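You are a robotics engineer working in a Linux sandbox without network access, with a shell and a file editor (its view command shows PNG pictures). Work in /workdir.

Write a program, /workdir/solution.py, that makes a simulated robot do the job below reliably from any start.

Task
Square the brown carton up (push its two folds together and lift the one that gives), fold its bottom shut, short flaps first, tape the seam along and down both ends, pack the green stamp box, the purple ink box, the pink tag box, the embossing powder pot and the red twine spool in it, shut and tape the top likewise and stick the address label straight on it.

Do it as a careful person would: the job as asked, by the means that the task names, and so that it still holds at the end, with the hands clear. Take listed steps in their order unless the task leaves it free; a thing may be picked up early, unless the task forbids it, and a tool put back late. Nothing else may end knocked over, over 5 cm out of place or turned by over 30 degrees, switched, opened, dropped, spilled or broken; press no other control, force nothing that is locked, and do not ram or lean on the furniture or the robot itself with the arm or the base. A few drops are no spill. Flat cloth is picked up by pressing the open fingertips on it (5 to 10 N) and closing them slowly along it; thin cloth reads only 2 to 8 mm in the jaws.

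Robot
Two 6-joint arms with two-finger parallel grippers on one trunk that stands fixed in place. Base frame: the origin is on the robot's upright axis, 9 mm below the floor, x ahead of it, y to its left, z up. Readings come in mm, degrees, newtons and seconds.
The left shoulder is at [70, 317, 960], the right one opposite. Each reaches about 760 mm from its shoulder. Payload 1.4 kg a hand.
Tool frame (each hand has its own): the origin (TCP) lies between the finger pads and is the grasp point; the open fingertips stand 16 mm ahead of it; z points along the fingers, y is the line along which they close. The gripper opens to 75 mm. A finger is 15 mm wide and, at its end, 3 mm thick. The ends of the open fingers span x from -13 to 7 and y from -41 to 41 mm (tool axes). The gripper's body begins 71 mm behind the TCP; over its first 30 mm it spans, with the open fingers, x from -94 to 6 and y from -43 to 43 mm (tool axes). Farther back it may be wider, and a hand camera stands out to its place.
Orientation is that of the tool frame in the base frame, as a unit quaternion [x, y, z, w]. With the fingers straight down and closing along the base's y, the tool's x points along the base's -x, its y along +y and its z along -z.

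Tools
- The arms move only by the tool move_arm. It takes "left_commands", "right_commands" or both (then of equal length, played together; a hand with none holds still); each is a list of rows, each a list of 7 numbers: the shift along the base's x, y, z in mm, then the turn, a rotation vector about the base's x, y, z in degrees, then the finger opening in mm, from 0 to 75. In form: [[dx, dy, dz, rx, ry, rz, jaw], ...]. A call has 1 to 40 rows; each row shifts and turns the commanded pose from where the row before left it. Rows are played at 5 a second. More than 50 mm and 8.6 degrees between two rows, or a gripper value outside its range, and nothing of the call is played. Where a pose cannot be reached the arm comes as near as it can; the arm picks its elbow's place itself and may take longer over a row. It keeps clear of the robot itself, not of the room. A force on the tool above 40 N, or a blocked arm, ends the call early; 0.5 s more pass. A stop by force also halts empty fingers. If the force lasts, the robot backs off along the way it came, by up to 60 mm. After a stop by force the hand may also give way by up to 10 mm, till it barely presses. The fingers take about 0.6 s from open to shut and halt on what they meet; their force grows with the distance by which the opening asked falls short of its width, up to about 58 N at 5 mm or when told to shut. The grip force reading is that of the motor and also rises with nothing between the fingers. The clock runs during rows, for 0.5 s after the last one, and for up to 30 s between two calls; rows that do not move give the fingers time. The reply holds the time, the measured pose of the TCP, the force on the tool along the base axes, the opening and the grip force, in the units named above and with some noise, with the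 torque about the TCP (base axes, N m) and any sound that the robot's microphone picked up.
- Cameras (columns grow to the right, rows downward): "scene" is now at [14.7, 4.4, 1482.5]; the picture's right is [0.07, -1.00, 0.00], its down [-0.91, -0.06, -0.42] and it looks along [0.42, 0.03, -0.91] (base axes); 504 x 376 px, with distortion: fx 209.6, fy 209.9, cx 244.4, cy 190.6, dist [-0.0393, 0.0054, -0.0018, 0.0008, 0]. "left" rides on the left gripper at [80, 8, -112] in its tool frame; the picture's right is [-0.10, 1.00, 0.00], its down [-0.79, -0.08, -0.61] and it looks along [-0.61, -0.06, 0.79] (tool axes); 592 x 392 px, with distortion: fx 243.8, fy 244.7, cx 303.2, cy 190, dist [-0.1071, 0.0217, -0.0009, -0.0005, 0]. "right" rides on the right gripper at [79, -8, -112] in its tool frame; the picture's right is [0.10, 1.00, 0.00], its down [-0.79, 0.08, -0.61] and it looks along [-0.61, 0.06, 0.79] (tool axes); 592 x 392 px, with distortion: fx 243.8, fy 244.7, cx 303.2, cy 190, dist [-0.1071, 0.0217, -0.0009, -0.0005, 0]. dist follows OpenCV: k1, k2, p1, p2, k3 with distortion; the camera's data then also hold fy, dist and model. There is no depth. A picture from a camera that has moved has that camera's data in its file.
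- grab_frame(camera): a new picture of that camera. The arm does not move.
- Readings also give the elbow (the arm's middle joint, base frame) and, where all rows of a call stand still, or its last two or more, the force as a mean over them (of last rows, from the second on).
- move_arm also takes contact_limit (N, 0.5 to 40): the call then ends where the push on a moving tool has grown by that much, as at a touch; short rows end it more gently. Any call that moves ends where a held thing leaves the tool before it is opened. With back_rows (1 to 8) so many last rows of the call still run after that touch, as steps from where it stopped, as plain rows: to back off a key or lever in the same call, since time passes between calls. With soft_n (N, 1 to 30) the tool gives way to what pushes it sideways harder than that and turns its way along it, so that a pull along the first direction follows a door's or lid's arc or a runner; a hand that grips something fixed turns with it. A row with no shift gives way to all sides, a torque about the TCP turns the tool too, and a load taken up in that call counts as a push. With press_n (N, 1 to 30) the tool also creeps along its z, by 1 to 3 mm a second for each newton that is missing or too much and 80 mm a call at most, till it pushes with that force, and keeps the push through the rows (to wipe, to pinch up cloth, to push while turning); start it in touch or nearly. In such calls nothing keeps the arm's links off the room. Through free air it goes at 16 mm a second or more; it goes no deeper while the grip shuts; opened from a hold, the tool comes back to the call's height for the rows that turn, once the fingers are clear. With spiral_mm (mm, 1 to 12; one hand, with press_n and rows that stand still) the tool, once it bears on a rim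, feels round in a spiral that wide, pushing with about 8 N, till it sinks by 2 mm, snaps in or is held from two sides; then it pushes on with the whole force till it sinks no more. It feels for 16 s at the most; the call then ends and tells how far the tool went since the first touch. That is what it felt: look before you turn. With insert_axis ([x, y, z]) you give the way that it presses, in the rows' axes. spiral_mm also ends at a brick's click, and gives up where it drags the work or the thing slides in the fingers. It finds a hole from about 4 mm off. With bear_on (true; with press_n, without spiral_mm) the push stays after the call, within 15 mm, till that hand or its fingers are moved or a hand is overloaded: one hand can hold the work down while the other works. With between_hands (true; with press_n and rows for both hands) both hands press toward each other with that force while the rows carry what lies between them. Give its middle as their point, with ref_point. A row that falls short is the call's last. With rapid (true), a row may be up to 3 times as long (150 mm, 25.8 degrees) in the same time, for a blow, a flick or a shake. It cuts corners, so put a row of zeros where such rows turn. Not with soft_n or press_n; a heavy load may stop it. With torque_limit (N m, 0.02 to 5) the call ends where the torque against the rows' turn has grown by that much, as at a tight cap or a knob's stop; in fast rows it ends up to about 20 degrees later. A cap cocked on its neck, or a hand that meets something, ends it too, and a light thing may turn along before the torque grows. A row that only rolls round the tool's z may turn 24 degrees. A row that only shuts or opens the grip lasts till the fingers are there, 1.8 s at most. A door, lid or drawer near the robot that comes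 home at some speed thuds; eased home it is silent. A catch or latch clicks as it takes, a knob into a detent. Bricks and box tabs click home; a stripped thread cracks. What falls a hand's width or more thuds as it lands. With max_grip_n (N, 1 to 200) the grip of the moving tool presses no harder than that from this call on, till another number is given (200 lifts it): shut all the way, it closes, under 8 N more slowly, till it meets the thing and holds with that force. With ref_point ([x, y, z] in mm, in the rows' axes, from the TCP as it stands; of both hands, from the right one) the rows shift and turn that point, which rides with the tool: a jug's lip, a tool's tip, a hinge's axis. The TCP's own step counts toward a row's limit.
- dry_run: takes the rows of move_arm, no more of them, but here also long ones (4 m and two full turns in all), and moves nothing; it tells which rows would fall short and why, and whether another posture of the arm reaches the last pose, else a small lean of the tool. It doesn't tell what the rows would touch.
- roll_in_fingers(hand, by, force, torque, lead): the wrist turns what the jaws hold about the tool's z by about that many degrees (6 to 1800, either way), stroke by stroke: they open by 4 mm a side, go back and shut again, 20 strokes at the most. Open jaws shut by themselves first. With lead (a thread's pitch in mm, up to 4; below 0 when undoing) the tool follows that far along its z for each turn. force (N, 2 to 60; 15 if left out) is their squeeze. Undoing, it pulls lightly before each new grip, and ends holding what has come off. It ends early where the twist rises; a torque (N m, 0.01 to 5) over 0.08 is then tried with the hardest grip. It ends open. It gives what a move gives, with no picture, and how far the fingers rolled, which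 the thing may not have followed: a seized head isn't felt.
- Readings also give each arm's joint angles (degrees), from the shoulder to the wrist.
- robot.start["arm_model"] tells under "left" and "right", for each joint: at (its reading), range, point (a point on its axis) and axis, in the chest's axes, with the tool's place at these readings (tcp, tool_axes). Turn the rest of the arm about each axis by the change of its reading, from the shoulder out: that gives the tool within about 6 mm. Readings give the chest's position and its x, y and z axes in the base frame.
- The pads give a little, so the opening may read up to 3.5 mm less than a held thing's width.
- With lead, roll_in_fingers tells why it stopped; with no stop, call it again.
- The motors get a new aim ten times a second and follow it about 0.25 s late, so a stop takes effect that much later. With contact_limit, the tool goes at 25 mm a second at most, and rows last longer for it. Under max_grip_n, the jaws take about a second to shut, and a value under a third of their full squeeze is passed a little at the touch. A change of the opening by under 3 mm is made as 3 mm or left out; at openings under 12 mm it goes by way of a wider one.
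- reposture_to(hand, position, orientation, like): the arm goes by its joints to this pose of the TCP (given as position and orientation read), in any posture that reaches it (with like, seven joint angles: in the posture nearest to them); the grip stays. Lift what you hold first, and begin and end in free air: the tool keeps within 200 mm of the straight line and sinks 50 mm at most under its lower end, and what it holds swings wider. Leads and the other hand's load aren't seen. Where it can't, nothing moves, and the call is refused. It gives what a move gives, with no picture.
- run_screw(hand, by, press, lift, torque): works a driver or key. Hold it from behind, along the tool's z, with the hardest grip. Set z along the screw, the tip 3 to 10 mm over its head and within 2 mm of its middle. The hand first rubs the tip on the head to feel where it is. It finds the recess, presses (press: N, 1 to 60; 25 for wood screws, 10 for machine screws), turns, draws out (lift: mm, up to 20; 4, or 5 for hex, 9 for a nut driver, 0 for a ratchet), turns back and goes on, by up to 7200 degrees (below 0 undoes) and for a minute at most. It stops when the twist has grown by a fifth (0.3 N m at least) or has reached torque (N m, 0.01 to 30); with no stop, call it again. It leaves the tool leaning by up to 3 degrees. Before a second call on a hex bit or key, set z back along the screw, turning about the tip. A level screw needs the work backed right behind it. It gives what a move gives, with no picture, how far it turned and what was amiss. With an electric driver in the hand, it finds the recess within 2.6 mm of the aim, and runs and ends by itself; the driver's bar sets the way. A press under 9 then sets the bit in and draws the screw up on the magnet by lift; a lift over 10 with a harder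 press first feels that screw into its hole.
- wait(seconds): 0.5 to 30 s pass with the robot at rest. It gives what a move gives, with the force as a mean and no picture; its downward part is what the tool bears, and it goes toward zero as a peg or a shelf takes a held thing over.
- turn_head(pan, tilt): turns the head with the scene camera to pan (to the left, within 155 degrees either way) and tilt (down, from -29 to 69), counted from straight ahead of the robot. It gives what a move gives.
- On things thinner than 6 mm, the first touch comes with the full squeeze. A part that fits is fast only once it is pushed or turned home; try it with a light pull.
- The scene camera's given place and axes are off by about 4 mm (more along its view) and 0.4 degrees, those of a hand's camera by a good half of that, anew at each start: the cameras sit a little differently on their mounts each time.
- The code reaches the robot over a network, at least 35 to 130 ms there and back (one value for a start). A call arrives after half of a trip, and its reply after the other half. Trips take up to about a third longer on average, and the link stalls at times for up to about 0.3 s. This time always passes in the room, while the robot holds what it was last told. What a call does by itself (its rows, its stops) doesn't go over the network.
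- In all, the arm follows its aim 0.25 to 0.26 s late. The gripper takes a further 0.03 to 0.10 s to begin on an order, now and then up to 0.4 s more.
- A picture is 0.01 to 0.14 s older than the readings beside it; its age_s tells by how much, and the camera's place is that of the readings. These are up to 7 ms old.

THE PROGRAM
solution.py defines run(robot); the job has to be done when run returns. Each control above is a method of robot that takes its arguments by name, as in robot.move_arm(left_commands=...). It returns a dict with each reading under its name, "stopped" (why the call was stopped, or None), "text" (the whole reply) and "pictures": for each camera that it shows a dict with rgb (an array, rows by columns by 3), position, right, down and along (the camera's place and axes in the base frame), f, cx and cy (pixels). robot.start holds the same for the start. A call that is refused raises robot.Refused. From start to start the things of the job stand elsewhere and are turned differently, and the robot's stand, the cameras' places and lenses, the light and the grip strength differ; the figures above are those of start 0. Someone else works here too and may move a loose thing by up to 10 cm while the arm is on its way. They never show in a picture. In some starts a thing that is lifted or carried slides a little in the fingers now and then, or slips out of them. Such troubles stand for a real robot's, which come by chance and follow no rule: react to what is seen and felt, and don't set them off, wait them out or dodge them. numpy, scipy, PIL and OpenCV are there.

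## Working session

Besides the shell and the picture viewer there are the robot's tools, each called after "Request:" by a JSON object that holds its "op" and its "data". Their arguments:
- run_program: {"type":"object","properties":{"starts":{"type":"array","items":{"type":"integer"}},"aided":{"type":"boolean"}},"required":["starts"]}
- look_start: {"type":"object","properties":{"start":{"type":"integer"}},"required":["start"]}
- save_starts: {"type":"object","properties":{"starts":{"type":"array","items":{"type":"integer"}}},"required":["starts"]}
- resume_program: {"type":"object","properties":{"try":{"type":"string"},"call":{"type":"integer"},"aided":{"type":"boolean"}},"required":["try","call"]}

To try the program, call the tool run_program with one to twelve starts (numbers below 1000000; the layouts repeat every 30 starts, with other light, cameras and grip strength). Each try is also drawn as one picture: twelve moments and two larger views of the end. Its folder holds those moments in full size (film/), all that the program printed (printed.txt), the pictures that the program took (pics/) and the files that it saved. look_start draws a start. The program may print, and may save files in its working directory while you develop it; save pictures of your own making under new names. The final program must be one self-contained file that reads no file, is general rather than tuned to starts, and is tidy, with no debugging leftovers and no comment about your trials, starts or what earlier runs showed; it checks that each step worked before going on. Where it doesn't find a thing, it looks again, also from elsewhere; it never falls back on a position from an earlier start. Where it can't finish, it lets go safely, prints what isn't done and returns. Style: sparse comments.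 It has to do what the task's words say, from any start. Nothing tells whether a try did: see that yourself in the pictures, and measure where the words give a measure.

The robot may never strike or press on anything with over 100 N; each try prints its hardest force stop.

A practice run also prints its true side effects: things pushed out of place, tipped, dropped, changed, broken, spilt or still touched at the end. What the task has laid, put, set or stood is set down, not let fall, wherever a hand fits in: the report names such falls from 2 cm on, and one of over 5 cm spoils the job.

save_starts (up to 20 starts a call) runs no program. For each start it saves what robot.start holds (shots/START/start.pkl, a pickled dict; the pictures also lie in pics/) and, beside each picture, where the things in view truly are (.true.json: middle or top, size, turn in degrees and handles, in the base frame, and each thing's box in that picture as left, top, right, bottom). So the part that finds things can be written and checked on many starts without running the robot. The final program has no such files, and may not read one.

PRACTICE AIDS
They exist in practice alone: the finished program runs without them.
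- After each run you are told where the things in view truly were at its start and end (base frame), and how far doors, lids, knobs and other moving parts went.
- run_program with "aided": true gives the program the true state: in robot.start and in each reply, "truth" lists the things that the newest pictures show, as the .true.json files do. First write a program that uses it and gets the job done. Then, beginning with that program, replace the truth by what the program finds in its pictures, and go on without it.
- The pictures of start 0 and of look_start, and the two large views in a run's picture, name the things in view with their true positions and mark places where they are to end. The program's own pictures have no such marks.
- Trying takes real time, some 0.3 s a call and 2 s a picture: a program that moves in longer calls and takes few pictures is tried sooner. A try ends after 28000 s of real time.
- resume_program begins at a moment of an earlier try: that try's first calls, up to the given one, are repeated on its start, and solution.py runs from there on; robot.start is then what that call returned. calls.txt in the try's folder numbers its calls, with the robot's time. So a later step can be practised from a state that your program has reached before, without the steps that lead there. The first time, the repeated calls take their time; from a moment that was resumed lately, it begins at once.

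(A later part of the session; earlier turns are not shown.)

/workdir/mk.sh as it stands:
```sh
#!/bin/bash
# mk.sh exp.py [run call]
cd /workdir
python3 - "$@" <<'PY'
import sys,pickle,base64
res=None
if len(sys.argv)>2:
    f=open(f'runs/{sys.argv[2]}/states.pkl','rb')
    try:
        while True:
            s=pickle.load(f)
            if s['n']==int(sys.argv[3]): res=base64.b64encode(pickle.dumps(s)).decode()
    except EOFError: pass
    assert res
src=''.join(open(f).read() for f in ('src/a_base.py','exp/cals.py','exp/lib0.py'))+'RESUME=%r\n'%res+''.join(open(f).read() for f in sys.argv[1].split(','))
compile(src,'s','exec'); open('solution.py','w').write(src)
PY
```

View /workdir/v/a.png

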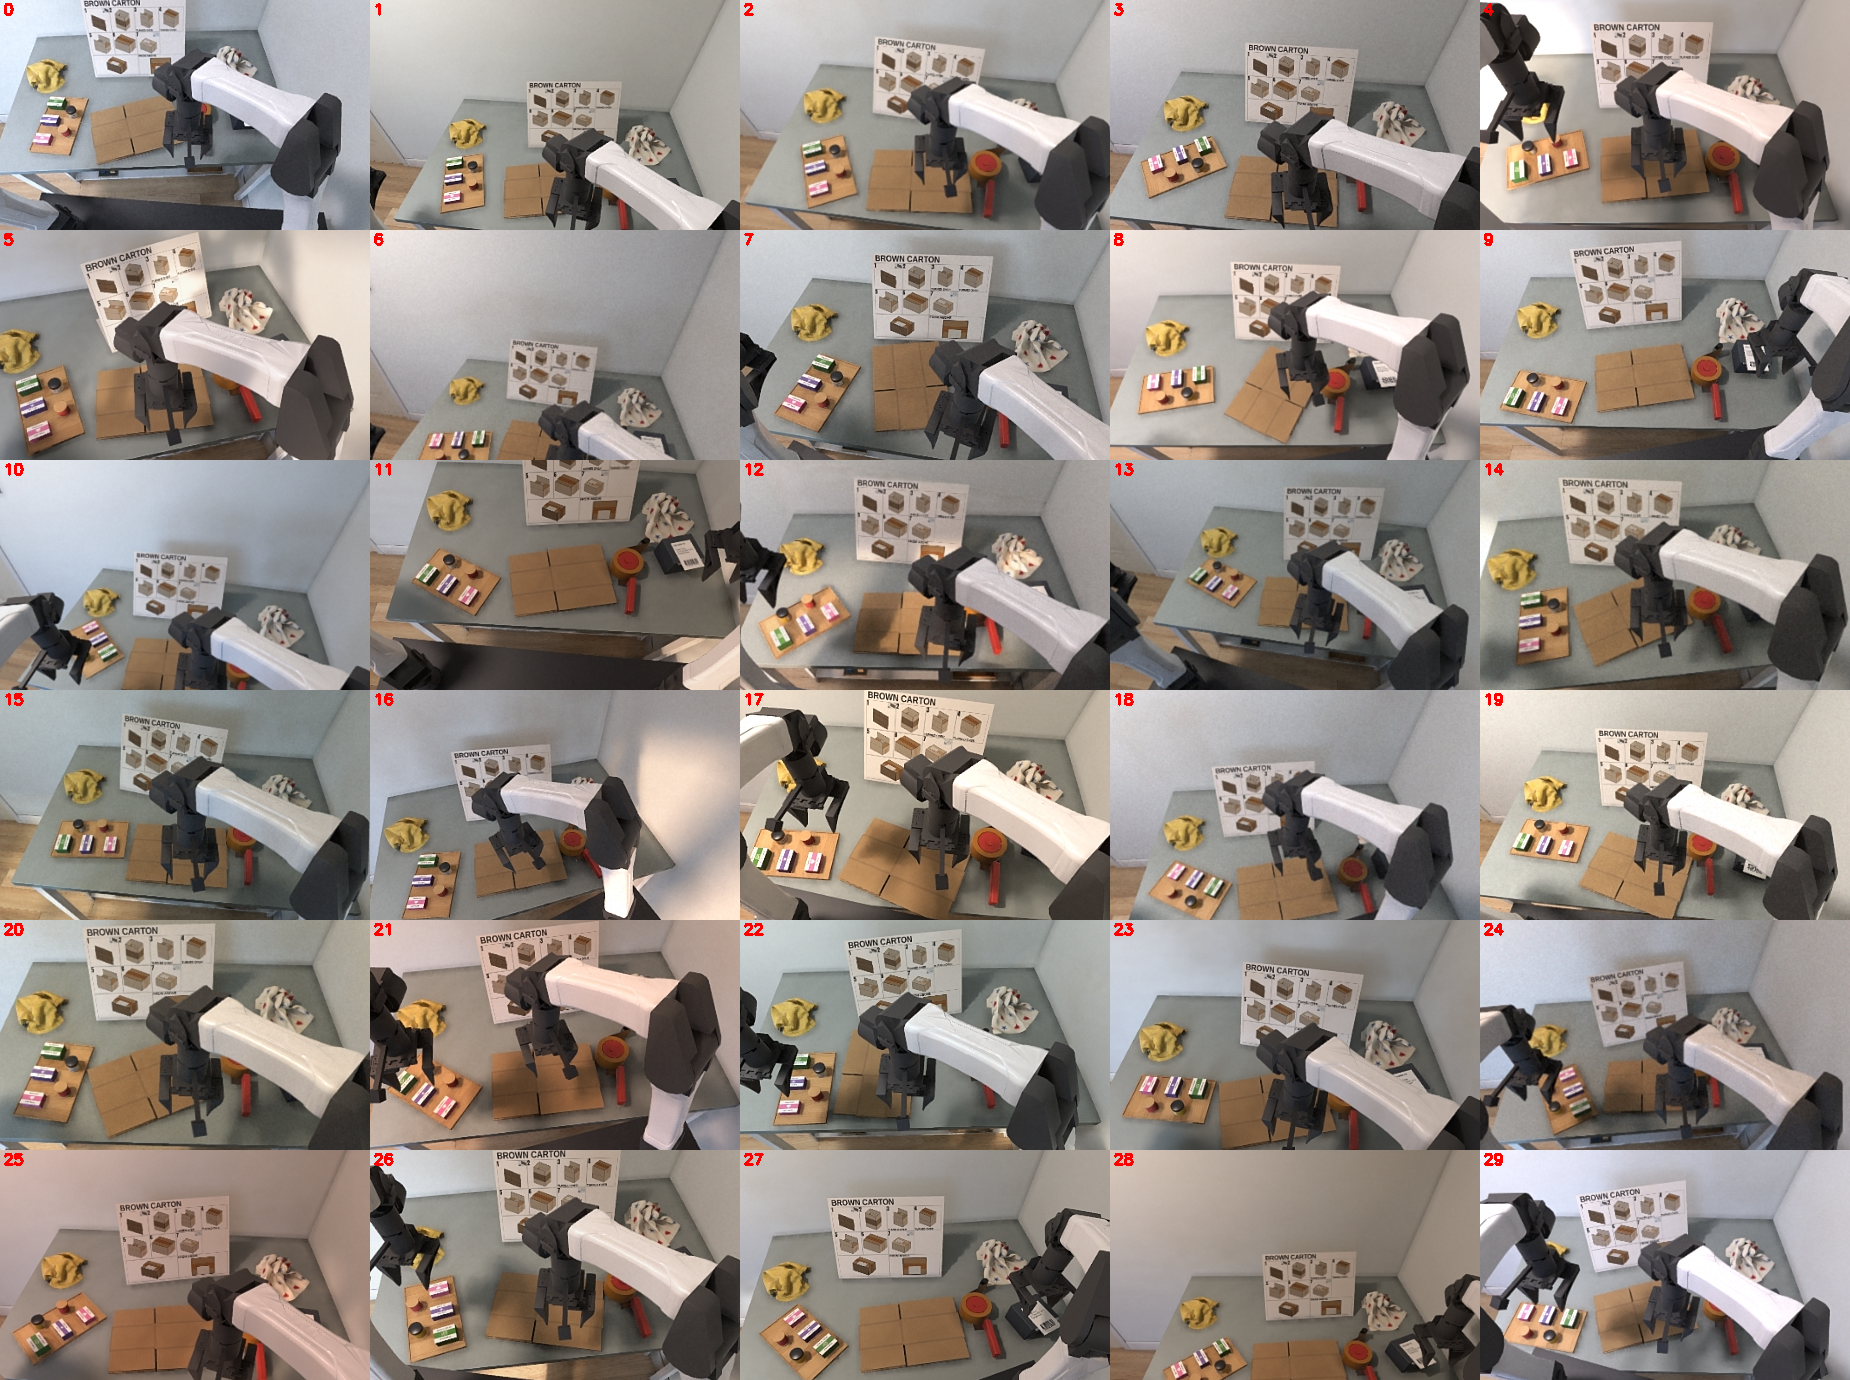

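```bash
cd /workdir && cat exp/ba.py; grep -l "cal.pkl" exp/e*.py; cat $(grep -l "cal.pkl" exp/e*.py | head -1); time OMP_NUM_THREADS=1 python3 - <<'E'
import sys; sys.argv=['x','005_start0','005_start9','005_start11']
s=open('exp/ba3.py').read().rsplit("open('/workdir/exp/cals.py'",1)[0]
exec(s)
E
```

```text
exec(open('/workdir/src/a_base.py').read())
import pickle, sys, time, os
import scipy.sparse as sp
np.set_printoptions(precision=2,suppress=True,linewidth=200)
def campose(p):
    return pose(p['position'], Rotation.from_matrix(np.column_stack([p['right'],p['down'],p['along']])).as_matrix())
def Kmat(p): return np.array([[p['f'],0,p['cx']],[0,p['fy'],p['cy']],[0,0,1]])
def tracks(run):
    fn=f'/workdir/exp/tr_{os.path.basename(run)}.pkl'
    if os.path.exists(fn): return pickle.load(open(fn,'rb'))
    start,data=pickle.load(open(run+'/cal.pkl','rb'))
    masks={}
    for h in HANDS:
        st=np.array([cv2.cvtColor(d[2]['rgb'],cv2.COLOR_RGB2GRAY) for d in data if d[0]==h])
        m=(np.percentile(st,75,axis=0)<110).astype(np.uint8)
        masks[h]=255*(1-cv2.dilate(cv2.morphologyEx(m,cv2.MORPH_CLOSE,np.ones((15,15))),np.ones((15,15))))
    sift=cv2.SIFT_create(nfeatures=900,contrastThreshold=0.02,enable_precise_upscale=True)
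    F=[]
    for h,s,p,_ in data:
        g=cv2.cvtColor(p['rgb'],cv2.COLOR_RGB2GRAY)
        kp,de=sift.detectAndCompute(g,masks.get(h))
        de=np.sqrt(de/de.sum(1,keepdims=True))
        uv=np.array([k.pt for k in kp])
        xy=cv2.undistortPointsIter(uv[:,None],Kmat(p),p['dist'],None,None,(3,30,1e-8))[:,0]
        F.append((xy,de,uv))
    n=len(data); parent={}
    def find(a):
        while parent.setdefault(a,a)!=a: parent[a]=parent[parent[a]]; a=parent[a]
        return a
    for i in range(n):
        for j in range(i):
            S=F[i][1]@F[j][1].T
            a=S.argmax(1); s1=S.max(1); S2=np.partition(S,-2,axis=1)[:,-2]
            ok=(S.argmax(0)[a]==np.arange(len(a)))&((1-s1)<0.64*(1-S2))
            I=np.nonzero(ok)[0]; J=a[I]
            if len(I)<12: continue
            Ti,Tj=campose(data[i][2]),campose(data[j][2])
            if np.linalg.norm(Ti[:3,3]-Tj[:3,3])<40: continue
            E,inl=cv2.findEssentialMat(F[i][0][I],F[j][0][J],np.eye(3),cv2.USAC_MAGSAC,0.999,1.2/244)
            if inl is None or inl.sum()<12: continue
            for a,b in zip(I[inl[:,0]>0],J[inl[:,0]>0]):
                parent[find((i,)+tuple(F[i][0][a]))]=find((j,)+tuple(F[j][0][b]))
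    G={}
    for k in list(parent): G.setdefault(find(k),[]).append(k)
    TR=[g for g in G.values() if len(g)>=3 and len({k[0] for k in g})==len(g)]
    out=(start,[(h,s,{k:v for k,v in p.items() if k!='rgb'}) for h,s,p,_ in data],TR)
    pickle.dump(out,open(fn,'wb'))
    return out
def skew(v):
    S=np.zeros(v.shape[:-1]+(3,3)); S[...,0,1]=-v[...,2];S[...,0,2]=v[...,1];S[...,1,2]=-v[...,0]
    return S-np.swapaxes(S,-1,-2)
def bundle(TR, posefun, sig, iters=25, verbose=True):
    """posefun(theta)-> poses (n,4,4), B (n,6,m) twist (mm, deg about camera centre) per theta"""
    ci=np.array([k[0] for g in TR for k in g]); pi=np.array([i for i,g in enumerate(TR) for k in g]); xy=np.array([k[1:] for g in TR for k in g])
    th=np.zeros(len(sig)); T,B=posefun(th); n=len(T); m=len(TR)
    d=np.einsum('nij,nj->ni',T[ci,:3,:3],np.c_[xy,np.ones(len(xy))]); d/=np.linalg.norm(d,axis=1)[:,None]
    M=np.eye(3)-d[:,:,None]*d[:,None]
    A=np.zeros((m,3,3)); bb=np.zeros((m,3)); np.add.at(A,pi,M+1e-3*np.eye(3)); np.add.at(bb,pi,np.einsum('nij,nj->ni',M,T[ci,:3,3])+1e-3*(T[ci,:3,3]+500*d))
    P=np.linalg.solve(A,bb[...,None])[...,0]
    for it in range(iters):
        T,B=posefun(th); R=T[ci,:3,:3]; rel=P[pi]-T[ci,:3,3]
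        c=np.einsum('nji,nj->ni',R,rel); z=np.maximum(c[:,2],30)
        r=(c[:,:2]/z[:,None]-xy)*244
        e=np.linalg.norm(r,axis=1); s=max(0.7,20*0.7**it)
        w=1/(1+(e/s)**2)/(0.7*s)**2*(c[:,2]>30)
        Jc=np.zeros((len(z),2,3)); Jc[:,0,0]=Jc[:,1,1]=244/z; Jc[:,:,2]=-244*c[:,:2]/z[:,None]**2
        Jp=Jc@np.swapaxes(R,1,2); Jt=np.concatenate([-Jp,Jp@skew(rel)*math.pi/180],2)
        V=np.zeros((m,3,3))+1e-6*np.eye(3); gp=np.zeros((m,3)); U=np.zeros((n,6,6)); gc=np.zeros((n,6))
        wJp=np.swapaxes(Jp,1,2)*w[:,None,None]; wJt=np.swapaxes(Jt,1,2)*w[:,None,None]
        np.add.at(V,pi,wJp@Jp); np.add.at(gp,pi,(wJp@r[...,None])[...,0]); np.add.at(U,ci,wJt@Jt); np.add.at(gc,ci,(wJt@r[...,None])[...,0])
        W=np.zeros((n,6,m,3)); W[ci,:,pi]=wJt@Jp
        Vi=np.linalg.inv(V+1e-4*V*np.eye(3)); WV=np.einsum('aimj,mjk->aimk',W,Vi).reshape(6*n,3*m); W=W.reshape(6*n,3*m)
        S=sp.block_diag(U).toarray()-WV@W.T; g=gc.ravel()-WV@gp.ravel(); Bm=B.reshape(6*n,-1)
        H=Bm.T@S@Bm+np.diag(1/sig**2)
        dth=-np.linalg.solve(H,Bm.T@g+th/sig**2)
        th+=dth; P-=np.einsum('mij,mj->mi',Vi,gp+(W.T@(Bm@dth)).reshape(m,3))
    if verbose: print('obs',len(e),'pts',m,'median px %.3f'%np.median(e),'inl %.3f'%(e<1.5).mean(),'cost %.0f'%np.log1p((e/.7)**2).sum(),'prior %.0f'%((th/sig)**2).sum())
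    return th,np.sqrt(np.diag(np.linalg.inv(H))),T,P,np.bincount(ci[e<1.5],minlength=n)
if __name__=='__main__':
  for run in sys.argv[1:]:
    start,data,TR=tracks(run); n=len(data)
    kin={h:Kinematics(start,h) for h in HANDS}
    # 0-5 scene, per hand: 6 offsets + 6 mount; per picture 6
    sig=np.r_[[4,4,6,.4,.4,.4],([3]*6+[2.5]*3+[.25]*3)*2,[0.5]*(6*n)]
    def pf(th):
        Ts=[];B=np.zeros((n,6,len(th)))
        for i,(h,s,p) in enumerate(data):
            C=campose(p)
            if h=='scene': k=0
            else:
                o=6+12*HANDS.index(h); k=o+6; K=kin[h]
                T,J=K.jacobian(s['q']+th[o:o+6]+th[30+6*i:36+6*i])
                C=T@inv(K.fk(s['q']))@C
                J[:3]+=np.radians(np.cross(J[3:].T,C[:3,3]-T[:3,3])).T
                B[i,:,o:o+6]=J; B[i,:,30+6*i:36+6*i]=J
            B[i,:3,k:k+3]=B[i,3:,k+3:k+6]=C[:3,:3]
            Ts.append(C@pose(th[k:k+3],from_rotvec(th[k+3:k+6])))
        return np.array(Ts),B
    th,sd,T,P,cnt=bundle(TR,pf,sig)
    print(th[:6]);print(th[6:18],sd[6:18]);print(th[18:30])
    E=th[30:].reshape(n,6)
    for h in HANDS:
        I=[i for i in range(n) if data[i][0]==h and cnt[i]>25]
        print(h,'rms',E[I].std(0))
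        if len(sys.argv)==2:
            for i in I: print(i,cnt[i],data[i][1]['q'].round(0),np.sign(data[i][1]['q']-data[i][1]['q0']).astype(int),E[i])
exp/e2.py
def run(robot):
    import pickle
    b = Bot(robot)
    rng = np.random.default_rng(1)
    data = []
    park = {'left': pose((200, 480, 1000), axes(-Z, -X)), 'right': pose((270, -330, 1000), axes(-Z, -X))}
    b.both(park['left'], park['right'], jaws={'left': 0, 'right': 0})
    data.append(('scene', None, b.look('scene'), dict(b.truth)))
    for pan, tilt in [(-15, 45), (30, 50)]:
        robot.turn_head(pan=pan, tilt=tilt)
        data.append(('scene', None, b.look('scene'), dict(b.truth)))
    for h in HANDS:
        K = b.kin[h]; n = 0
        while n < 30:
            p = vec(rng.uniform(280, 560), rng.uniform(0, 450) if h == 'left' else rng.uniform(-300, 100), rng.uniform(880, 1020))
            R = rot(Z, rng.uniform(-70, 70)) @ axes(-Z, -X)
            R = from_rotvec([rng.uniform(-40, 40), rng.uniform(-45, 10), 0]) @ R
            T = pose(p, R)
            cam = apply(T, (80, 0, -112))
            if cam[2] < 930 or cam[0] < 220: continue
            path = b.line(b.cmd[h], T)
            q = b.q(h); ok = True
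            for P in path:
                q, e, a = K.ik(P, q)
                if e > 0.5 or a > 0.3 or (q < K.low + 4).any() or (q > K.high - 3).any() or q[2] < 30: ok = False; break
            if not ok: continue
            q0 = b.q(h)
            r = b.play({h: path + [T]})
            if r['stopped']: print(r['stopped'])
            data.append((h, dict(q=b.q(h), q0=q0, T=b.at(h), F=r[h + '_ft_force'], M=r[h + '_wrist_torque']), b.look(h), None)); n += 1
        b.go(h, park[h])
    pickle.dump((robot.start, data), open('cal.pkl', 'wb'))
obs 6856 pts 1056 median px 0.471 inl 0.777 cost 12458 prior 459
[ 1.05  3.21  3.69 -0.05  0.77  0.81]
[[ 1.45 -0.46  0.56 -1.84 -0.39  1.25]
 [ 0.1  -0.06 -0.62 -0.59 -0.19 -0.03]
 [-0.09 -0.   -0.06 -0.07 -0.03 -0.03]
 [ 0.52  3.81 -2.91 -0.05  0.18  0.12]
 [-2.12  1.31 -0.57  3.46 -1.33 -0.04]
 [-0.12  0.17  0.04 -0.58 -0.27  0.07]
 [-0.11 -0.01 -0.04 -0.03 -0.01  0.04]
 [ 2.27  1.22  5.87 -0.02  0.06 -0.02]]
obs 6704 pts 1113 median px 0.492 inl 0.760 cost 13197 prior 261
[ 2.64  3.64 -0.72 -0.47  0.53  0.32]
[[ 0.55 -0.06  0.28  0.1  -1.68 -3.7 ]
 [ 0.06  0.24 -0.13 -0.44 -0.29 -0.03]
 [-0.11 -0.    0.02  0.01 -0.05 -0.02]
 [-3.97  1.   -1.98 -0.12 -0.21 -0.03]
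 [-1.19  1.03 -0.75  3.91  0.71  0.76]
 [-0.24  0.02  0.08 -0.34 -0.33  0.02]
 [-0.14 -0.02 -0.02 -0.   -0.02  0.02]
 [ 0.67  1.08  0.58  0.02 -0.1  -0.09]]
obs 5853 pts 950 median px 0.445 inl 0.793 cost 9889 prior 241
[ 3.54 -0.48  6.05 -0.34  0.49 -0.11]
[[ 0.34  0.12  0.13 -0.68  1.2  -0.93]
 [ 0.1   0.28 -0.15 -0.48 -0.06 -0.02]
 [-0.07 -0.01  0.01 -0.01 -0.05 -0.02]
 [-0.79  0.11 -8.6  -0.12  0.12  0.11]
 [-0.26  0.    0.16 -0.7  -0.89 -1.61]
 [ 0.08  0.34  0.02 -0.32 -0.34 -0.05]
 [-0.1  -0.   -0.   -0.04 -0.01 -0.  ]
 [ 1.77  1.91  1.6  -0.08  0.09  0.  ]]
real	0m3.918s
user	0m3.535s
sys	0m0.246s
```

```bash
cd /workdir && cat exp/e7.py exp/e8.py; for r in 009 010 011; do echo == $r; (cat runs/${r}_start9/log.txt 2>/dev/null || cat runs/${r}_start9/printed.txt) | grep -v look | cut -c1-150 | head -22; done; python3 - <<'E'
import json,numpy as np
o=[]
for n in range(30):
    T={}
    for c in ('scene','left','right'):
        for t in json.load(open(f'shots/{n}/pics/000_{c}.true.json'))['things']: T[t['name']]=t
    o.append((n,int(T['brown carton']['yaw']),[t['now'] for k,t in T.items() if 'wall' in k][:1]))
print(o)
E
```

```text
def run(robot):
    b = Bot(robot, 9)
    C = carton(b); C[2, 3] = 738
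    def L(u, z, lean): return tip_at(apply(C, (u, 0, z)), rot(X, -lean) @ rot(Y, -10) @ DOWN)
    def R(u, z, lean): return tip_at(apply(C, (u, 0, z)), rot(X, lean) @ rot(Y, -10) @ DOWN)
    l, r = L(-97, 0, 25), R(262, 25, 30)
    d = unit(apply(r, TIP) - apply(l, TIP)); f0 = 3
    for f1 in (10, 15, 20, 24, 28, 32, 35):
        b.play({'left': [(l, TIP, f * d - 2 * Z) for f in np.linspace(f0, f1, 4)], 'right': [(r, TIP, -f * d) for f in np.linspace(f0, f1, 4)]}); f0 = f1
        see(b, 'left')
        if b.truth['brown carton left wall']['now'] > 20: break
    see(b); see(b, 'right')
def run(robot):
    b = Bot(robot, 9)
    C = carton(b); C[2, 3] = 738
    def L(u, z, lean=35): return tip_at(apply(C, (u, 15, z)), rot(X, -lean) @ DOWN)
    def R(u, z, lean=35): return tip_at(apply(C, (u, 15, z)), rot(X, lean) @ DOWN)
    def tip(h): return apply(inv(C), apply(b.at(h), TIP))
    b.both(L(-122, 60), R(275, 90), jaws={'left': 0, 'right': 0})
    b.both(L(-118, -6), R(270, -6), speed=12); see(b, 'left'); see(b, 'right')
    zl, zr = tip('left')[2], tip('right')[2]; log('table', zl, zr)
    d = C[:3, 0]
    for dz in (1, 3, 4.5, 6, 7.5, 9):
        b.play({'left': [(L(-108, zl), TIP, -3 * Z)] * 4, 'right': [R(275, zr + dz - 2)] * 2 + [R(270, zr + dz), R(265, zr + dz)]}, quiet=True)
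        l, r = L(-108, zl), R(258, zr + dz)
        b.play({'left': [(l, TIP, f * d - 3 * Z) for f in (0, 1, 2, 3, 4)], 'right': [(r, TIP, -f * d) for f in (0, 1, 2, 3, 4)]}, quiet=True)
        log('dz', dz, tip('left') - zl * Z, tip('right') - zr * Z)
        F = np.linspace(5, 26, 8)
        b.play({'left': [(l, TIP, f * d - 3 * Z) for f in F], 'right': [(shifted(r, (f - 5) * 0.8 * Z), TIP, -f * d) for f in F]})
        see(b, 'left'); log(b.truth['brown carton left wall']['now'])
        if b.truth['brown carton left wall']['now'] > 5: break
        b.play({'left': [(l, TIP, f * d - 3 * Z) for f in F[::-2]], 'right': [(shifted(r, (f - 5) * 0.8 * Z), TIP, -f * d) for f in F[::-2]]}, quiet=True)
    see(b); see(b, 'right')
== 009
1 t4 l [455. -18. 867.] err [-0.4  2.4  1.8] [-0.1  0.1  0.1] F [-10.6   9.3  -2.5] [-0.08, -0.09, -0.06] w 75.0 q [ 38.  56.  46.  66. 101.  42.] 
1 t4 r [ 328. -332.  951.] err [-1.8 -2.1  1.4] [0.  0.1 0.1] F [ 4.3 -1.8  0.1] [0.07, 0.08, 0.11] w 75.0 q [ -5.   9. 101.  66.  89.  -7.] 
2 t6 l [457. -19. 773.] err [1.2 1.  5.2] [-0.2  0.2  0.1] F [ 6.6 -4.2  0.4] [0.07, 0.12, 0.03] w 75.0 q [ 38.  61.  58.  48. 101.  42.] 
       BB=0 BT=0 BW=178 FB=0 LB=0 LT=0 LW=2 RB=0 ([471.0, 29.0, 742.0], -91.0, 0)
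4 t7 l [455. -17. 768.] err [-0.6  3.4  1.3] [-0.2  0.4  0.2] F [-6.7  6.1  7. ] [-0.22, -0.03, -0.05] w 74.9 q [ 38.  61.  60.  47. 101.  42.] 
       BB=0 BT=0 BW=178 FB=0 FT=0 LB=0 LT=0 LW=2 RB=0 ([471.0, 29.0, 742.0], -91.0, 0)
6 t9 l [486. -11. 766.] err [-19.9  -5.8  -0.3] [-0.8  4.3 -1.1] F [-13.    5.9   6.9] [-0.13, -0.07, 0.01] w 75.0 q [35. 73. 36. 61. 97. 37.] 
       BB=0 BT=0 BW=178 FB=0 FT=0 LB=0 LT=0 LW=2 RB=0 ([498.0, 33.0, 742.0], -93.0, 0)
8 t11 l [478. 151. 864.] err [ 2.1  0.8 -1.7] [ 0.2 -0.1  0.4] F [ 4.2 -2.3 -1.6] [0.03, -0.06, 0.09] w 75.0 q [19. 38. 80. 48. 97. 23.] 
       FB=0 FT=0 LB=0 LT=0 LW=2 ([499.0, 33.0, 742.0], -92.0, 0)
       FB=0 FT=0 LB=0 LT=0 LW=2 ([499.0, 33.0, 742.0], -92.0, 0)
11 t13 l [501. 160. 815.] err [ 0.2 -0.1  2.2] [0.5 0.2 0. ] F [-7.9  0.3  0.1] [0.05, -0.05, 0.11] w 0.0 q [10. 46. 79. 40. 74. 18.] 
11 t13 r [ 485. -251.  843.] err [-2.1 -0.9  1.1] [-0.3 -0.1 -0. ] F [-5.8  0.1  1. ] [-0.13, 0.09, -0.01] w 0.0 q [-4. 40. 85. 42. 59. -0.] 
12 t15 l [501. 160. 755.] err [ 0.8 -0.   2.6] [ 0.4 -0.1 -0. ] F [-3.1  0.3  1.5] [0.03, -0.02, 0.07] w 0.0 q [10. 52. 82. 31. 75. 18.] 
12 t15 r [ 491. -251.  757.] err [ 3.9 -1.5  5. ] [-0.4 -0.7 -0.1] F [-2.  -0.3  2.2] [-0.02, 0.09, 0.01] w 0.0 q [-4. 50. 89. 27. 59. -0.] 
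       BT=0 BW=178 FB=0 LB=0 LT=0 LW=2 RB=0 ([499.0, 33.0, 742.0], -92.0, 0)
       BB=0 BT=0 BW=178 FB=0 LB=0 LT=0 LW=2 ([499.0, 33.0, 742.0], -92.0, 0)
15 t17 l [501. 144. 755.] err [0.8 6.1 2.3] [ 0.5 -0.2  0.2] F [-3.9  2.1  2.4] [0.02, -0.06, -0.02] w 0.0 q [12. 53. 82. 30. 75. 20.] 
15 t17 r [ 489. -229.  754.] err [ 1.7 -9.2  2. ] [-0.6 -0.  -0.5] F [ 3.2 -3.   0.1] [0.03, -0.07, 0.06] w 0.0 q [-0. 50. 90. 25. 60.  4.] 
       BB=0 BT=0 BW=178 FB=0 LB=0 LT=0 LW=2 ([497.0, 42.0, 743.0], -92.0, 0)
       BB=0 BT=0 BW=178 FB=0 LB=0 LT=0 LW=2 ([497.0, 42.0, 743.0], -92.0, 0)
18 t19 l [501. 145. 755.] err [1.2 6.2 2.5] [0.9 0.1 0.4] F [0.9 1.1 3. ] [-0.03, 0.02, 0.04] w 0.0 q [11. 53. 82. 30. 73. 20.] 
== 010
18 t18 l [500 143 756] err [2.2 -2.7 3.6] [0.1 -0.4 -0.5] F [4 9 0] push [-0.2 -10.4 -2 ] w 0.0 
18 t18 r [485 -225 774] err [-0.3 3.1 -2.2] [0.2 0.2 0.1] F [10 -11 -4] push [0 9 0.4] w 0.0 
       BB=0 BT=0 BW=178 FB=0 LB=0 LT=0 LW=2 ([496.0, 43.0, 748.0], -93.0, 3)
20 t20 l [499 141 756] err [1.7 -4.4 3.8] [-0.1 -0.7 -0.5] F [4 13 2] push [-0.7 -14.9 -1.4] w 0.0 
20 t20 r [483 -223 775] err [-2.1 5 -1.4] [0.3 0.4 0.2] F [-8 -12 0] push [0.1 13.9 -0.1] w 0.0 
       BB=0 BT=0 BW=178 FB=0 LB=0 LT=0 LW=2 ([496.0, 43.0, 749.0], -93.0, 3)
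22 t21 l [499 139 757] err [1 -6.7 4.7] [-0.5 -0.9 -0.8] F [10 19 1] push [-1 -19.7 -1 ] w 0.0 
22 t21 r [485 -220 776] err [0.2 7.5 -0.9] [1 -0.2 0.1] F [-2 -18 2] push [-0.4 18 0.2] w 0.0 
       BB=0 BT=0 BW=178 FB=0 LB=0 LT=0 LW=2 ([496.0, 43.0, 749.0], -93.0, 3)
24 t23 l [498 137 757] err [0.6 -8.4 5.1] [-0.8 -0.9 -1.3] F [5 23 -2] push [-1.3 -23.3 -0.6] w 0.0 
24 t23 r [487 -218 779] err [1.8 9.5 2.5] [1.2 -0.3 0.4] F [-5 -21 3] push [0.2 22.3 -1.1] w 0.0 
       BB=0 BT=0 BW=178 FB=0 LB=0 LT=0 LW=2 ([497.0, 43.0, 750.0], -92.0, 4)
26 t24 l [497 136 757] err [-0.3 -9.5 5 ] [-1.1 -0.6 -1.5] F [-8 26 1] push [-1.3 -27 -0.2] w 0.0 
26 t24 r [487 -217 780] err [2.3 10.9 2.9] [1.3 -0.5 0.5] F [-1 -25 -0] push [-0.2 25.8 -0.8] w 0.0 
       BB=0 BT=0 BW=178 FB=0 LB=0 LT=0 LW=2 ([497.0, 43.0, 750.0], -92.0, 4)
28 t26 l [497 135 758] err [-0.4 -10.9 5.6] [-1.2 -0.7 -1.8] F [1 29 0] push [-1.3 -31 -0.1] w 0.0 
28 t26 r [489 -215 781] err [4 12.4 4.6] [2.1 -0.8 0.6] F [-6 -26 2] push [-0.1 29.6 -1.5] w 0.0 
       BB=0 BT=0 BW=178 FB=0 LB=0 LT=0 LW=2 ([497.0, 43.0, 751.0], -92.0, 4)
   EXTRA {'stops so far': 1, 'stopped in row 4 (left hand)': 'the arm was blocked (hand on something outside); the commanded pose is now the measured 
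30 t28 l [497 143 755] err [-0.5 -2.3 3.1] [2.7 -1.1 -2.6] F [-1 0 -0] push [-1.3 -36.9 -0.5] w 0.0 stopped in row 4 (left hand): the arm was blocked 
30 t28 r [494 -226 777] err [8.6 1.8 -0.1] [-2.2 -2.3 1.4] F [2 -1 1] push [-0.5 34.9 -0.8] w 0.0 stopped in row 4 (left hand): the arm was blocked (h
       BB=0 BT=0 BW=178 FB=0 LB=0 LT=0 LW=2 ([496.0, 38.0, 742.0], -91.0, 0)
== 011
11 t13 l [519 163 813] err [0.4 -0.3 1.5] [0.3 -0.2 0.2] F [-11 0 1] push [-0.1 -0.3 -0.2] w 0.0 
11 t13 r [505 -253 839] err [0.4 -1.5 -1.7] [-0.5 -0.5 -0.2] F [-11 1 -1] push [-0.8 0.1 0.5] w 0.0 
12 t15 l [519 161 752] err [1.2 1.5 7.3] [0.2 -0.4 0.1] F [-4 -0 3] push [0 -1.3 -1.7] w 0.0 
12 t15 r [507 -249 752] err [2.1 -2.1 6.4] [-0.3 -0.3 -0 ] F [-4 -1 4] push [0.4 1.4 -1.8] w 0.0 
       BT=0 BW=178 FT=0 LB=0 LT=0 LW=2 RB=0 ([499.0, 33.0, 742.0], -92.0, 0)
       BB=0 BT=0 BW=178 FT=0 LB=0 LT=0 LW=2 ([499.0, 33.0, 742.0], -92.0, 0)
table 1.2211641882521462 0.358212013496086
dz 1 [-109 15.4 0.5] [249.9 14.8 4.1]
17 t20 l [516 142 755] err [-1.8 -7.4 2.9] [-0.7 -0.1 -0.7] F [4 24 2] push [-1.1 -25 -2.7] w 0.0 
17 t20 r [508 -217 778] err [3.2 18 8.8] [2.7 -0.7 0.6] F [8 -24 -1] push [-0.2 23.3 0 ] w 0.0 
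       BB=0 BT=0 BW=178 FB=0 LB=0 LT=0 LW=2 ([496.0, 47.0, 749.0], -91.0, 3)
2.0
dz 3 [-108 14.7 0.2] [251.4 13.4 5.1]
22 t28 l [515 141 755] err [-3 -8.9 2.8] [-1.1 0.7 -0.4] F [10 24 3] push [-0.8 -24.7 -2.7] w 0.0 
22 t28 r [510 -218 781] err [4.7 16.6 10 ] [2.8 -1 0.5] F [3 -22 2] push [-0 23.6 -0.4] w 0.0 
       BB=0 BT=0 BW=169 FB=0 LB=0 LT=0 LW=10 ([493.0, 44.0, 743.0], -89.0, 0)
10.9
       BB=0 BT=0 BW=169 LB=0 LT=0 LW=10 RB=0 ([493.0, 44.0, 743.0], -89.0, 0)
       BT=0 BW=169 LB=0 LT=0 LW=10 RB=0 RW=10 ([493.0, 44.0, 743.0], -89.0, 0)Traceback (most recent call last):
  File "<stdin>", line 7, in <module>
KeyError: 'brown carton'
```

```bash
cd /workdir
mkdir -p old dev && cp src/a_base.py old/a_base.py && sed -i 's#src/a_base.py#old/a_base.py#' mk.sh exp/*.py
python3 - <<'E'
import pickle
f=open('runs/044_start9/states.pkl','rb')
for i in range(71): s=pickle.load(f)
print(s['n']); print(s['r']['text'][:1500]); print({k:v for k,v in s['r'].items() if k not in('text','truth')}.keys())
p=pickle.load(open('runs/044_start9/p362_left.pkl','rb')); print({k:v for k,v in p.items() if k not in('rgb','truth','hands','C')})
import numpy as np
for n in range(30):
    s=pickle.load(open(f'shots/{n}/start.pkl','rb')); print(n,np.round(s['left_position']),np.round(s['right_position']),s['head pan, tilt'],end=' | ' if n%2==0 else '\n')
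E
cat exp/e9.py exp/e11.py exp/e20.py
```

```text
406
time_s: 598.0
left_position: [499.2, 388.5, 827.1]
left_orientation: [0.766, -0.616, 0.174, -0.063]
left_ft_force: [-2.1, -2.1, -1.4]
left_wrist_torque: [0.03, -0.12, -0.09]
left_width: 22.0
left_grasp_force: 0.2
left_joint angles: [-21.9, 34.2, 0.0, 101.6, 27.8, 76.2, 82.5]
left_elbow: [216.1, 362.9, 1178.1]
right_position: [314.3, -344.1, 978.7]
right_orientation: [-0.015, 0.999, 0.0, 0.032]
right_ft_force: [0.1, -0.7, 0.0]
right_wrist_torque: [-0.01, -0.02, 0.0]
right_width: 0.0
right_grasp_force: 38.8
right_joint angles: [-8.6, 2.9, 0.0, 101.4, 72.0, 89.3, -10.2]
right_elbow: [93.0, -304.9, 1223.8]
left joints allow a turn about the tool's z of: [210.0, -30.0]
chest position: [0.1, -0.1, 960.0]
chest axes: [[1.0, 0.0, 0.0], [0.0, 1.0, 0.0], [0.0, 0.0, 1.0]]
head pan, tilt: [-10.5, 62.3]
stopped in row 3 (left hand): the held thing left the tool; the commanded pose is now the measured one
dict_keys(['stopped', 'time_s', 'left_position', 'left_orientation', 'left_ft_force', 'left_wrist_torque', 'left_width', 'left_grasp_force', 'left_joint angles', 'left_elbow', 'right_position', 'right_orientation', 'right_ft_force', 'right_wrist_torque', 'right_width', 'right_grasp_force', 'right_joint angles', 'right_elbow', "left joints allow a turn about the tool's z of", 'chest position', 'chest axes', 'head pan, tilt', 'stopped in row 3 (left hand)'])
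{'position': array([ 312.8,  291.7, 1098.2]), 'right': array([0.3215, 0.9453, 0.055 ]), 'down': array([ 0.7569, -0.2914,  0.585 ]), 'along': array([ 0.569 , -0.1465, -0.8092]), 'f': 243.8, 'cx': 303.2, 'cy': 190.0, 'fy': 244.7, 'dist': array([-0.1071,  0.0217, -0.0009, -0.0005,  0.    ]), 'model': 'radial', 'age_s': 0.122}
0 [158. 540. 964.] [273.   2. 965.] [4.1, 65.3] | 1 [186. 629. 950.] [272.  13. 977.] [14.0, 49.8]
2 [281. 570. 961.] [319. -92. 959.] [-3.2, 56.0] | 3 [270. 579. 959.] [267. -57. 958.] [-3.5, 53.0]
4 [ 325.  279. 1026.] [272.   4. 948.] [1.7, 61.5] | 5 [ 197.  526. 1017.] [272.  -8. 958.] [-4.3, 58.0]
6 [187. 629. 962.] [270.  29. 959.] [15.2, 41.6] | 7 [158. 542. 999.] [267.  48. 945.] [23.9, 55.1]
8 [236. 492. 995.] [ 314. -112.  950.] [-9.8, 59.9] | 9 [217. 508. 981.] [ 292. -410.  953.] [-10.5, 62.3]
10 [258. 372. 963.] [273.   1. 960.] [11.4, 47.0] | 11 [253. 592. 948.] [ 379. -441.  949.] [5.1, 68.8]
12 [ 297.  453. 1028.] [272.   7. 961.] [11.8, 56.8] | 13 [ 167.  536. 1012.] [270.  36. 948.] [18.0, 60.3]
14 [222. 608. 956.] [271. -22. 954.] [-1.9, 61.5] | 15 [ 218.  510. 1028.] [271. -32. 991.] [0.2, 58.0]
16 [263. 461. 962.] [ 313. -120.  963.] [-27.4, 55.8] | 17 [304. 319. 965.] [272.   7. 964.] [12.1, 62.7]
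18 [316. 540. 952.] [ 303. -140.  985.] [-15.2, 54.6] | 19 [158. 543. 975.] [272.   6. 945.] [5.2, 60.9]
20 [186. 625. 960.] [273.   9. 958.] [7.4, 58.9] | 21 [335. 210. 992.] [ 315. -107.  956.] [-14.4, 62.5]
22 [289. 367. 966.] [270.  34. 963.] [2.8, 58.8] | 23 [ 159.  540. 1010.] [268.  46. 962.] [12.9, 53.7]
24 [311. 380. 957.] [272. -16. 980.] [6.5, 54.3] | 25 [185. 633. 962.] [271.  27. 960.] [18.5, 50.8]
26 [341. 389. 962.] [271.  10. 963.] [6.2, 61.3] | 27 [262. 463. 965.] [ 262. -463.  963.] [-19.1, 55.3]
28 [296. 559. 956.] [ 353. -486.  952.] [-2.9, 45.1] | 29 [ 246.  368. 1002.] [266.  52. 953.] [14.8, 60.0]
def run(robot):
    b = Bot(robot, 9)
    C = carton(b); C[2, 3] = 739
    def L(u, z, lean=35): return tip_at(apply(C, (u, 17, z)), rot(X, -lean) @ DOWN)
    def R(u, z, lean=35): return tip_at(apply(C, (u, 12, z)), rot(X, lean) @ DOWN)
    def tip(h): return apply(inv(C), apply(b.at(h), TIP))
    log(tip('left'), tip('right'))
    d = C[:3, 0]
    ul = tip('left')[0]
    def arc(ths):
        pl, pr = [], []
        for th in ths:
            f = np.interp(th, (10, 14, 20, 40, 60), (20, 12, 6, 2, 0.5))
            r = np.interp(th, (10, 30, 60, 80), (150, 150, 140, 120))
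            s, c = math.sin(math.radians(th)), math.cos(math.radians(th))
            pl.append((L(ul, 0, np.interp(th, (40, 90, 130), (35, 45, 55))), TIP, f * d - 2 * Z))
            pr.append((R(110 + r * c, r * s), TIP, -f * d))
        b.play({'left': pl, 'right': pr}); log(tip('left'), tip('right')); see(b)
    arc(np.linspace(11, 30, 10))
    arc(np.linspace(33, 60, 8))
    arc(np.linspace(64, 90, 7))
    b.go('right', R(150, 115), speed=10); see(b)
    b.go('right', R(200, 115), speed=10); see(b)
    b.wait(10); see(b)
def run(robot):
    b = Bot(robot, 9)
    C = carton(b); C[2, 3] = 739
    def L(u, z, lean=35): return soft(b, 'left', tip_at(apply(C, (u, 22, z)), rot(X, -lean) @ DOWN))
    def R(u, z, lean=35): return soft(b, 'right', tip_at(apply(C, (u, 20, z)), rot(X, lean) @ DOWN))
    def tip(h): return apply(inv(C), apply(b.at(h), TIP))
    d = C[:3, 0]
    def arc(th):
        c, s = math.cos(math.radians(th)), math.sin(math.radians(th))
        return (R(113 + 152 * c, 152 * s + 2, np.interp(th, (90, 140), (35, 25))), TIP, -(c * d + s * Z) * np.interp(th, (90, 140), (10, 3)) + 3.5 * (-s * d + c * Z))
    b.play({'right': [arc(91)] * 3})
    b.go('left', L(-120, 30), L(-190, 150), L(-250, 220), speed=25); see(b)
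    for a in (100, 120, 140):
        b.play({'right': [arc(t) for t in np.linspace(a - 8, a + 10, 6)]}); log(tip('right')); see(b)
    T = b.cmd['right']
    b.go('right', soft(b, 'right', shifted(T, 30 * Z)), soft(b, 'right', shifted(T, 130 * Z + 40 * d)), speed=8); see(b)
    b.wait(20); see(b); see(b, 'left'); see(b, 'right')
def run(robot):
    b = Bot(robot, 9); see(b)
    A = pose((510, 67, 739), rot(Z, 2))
    b.both(*[A @ tip_at((-40, SIDE[h] * 170, 220), level(h)) for h in HANDS], quiet=True)
    roll_over(b, A, (-36, 88), 125, 260); b.tell('wall')
```

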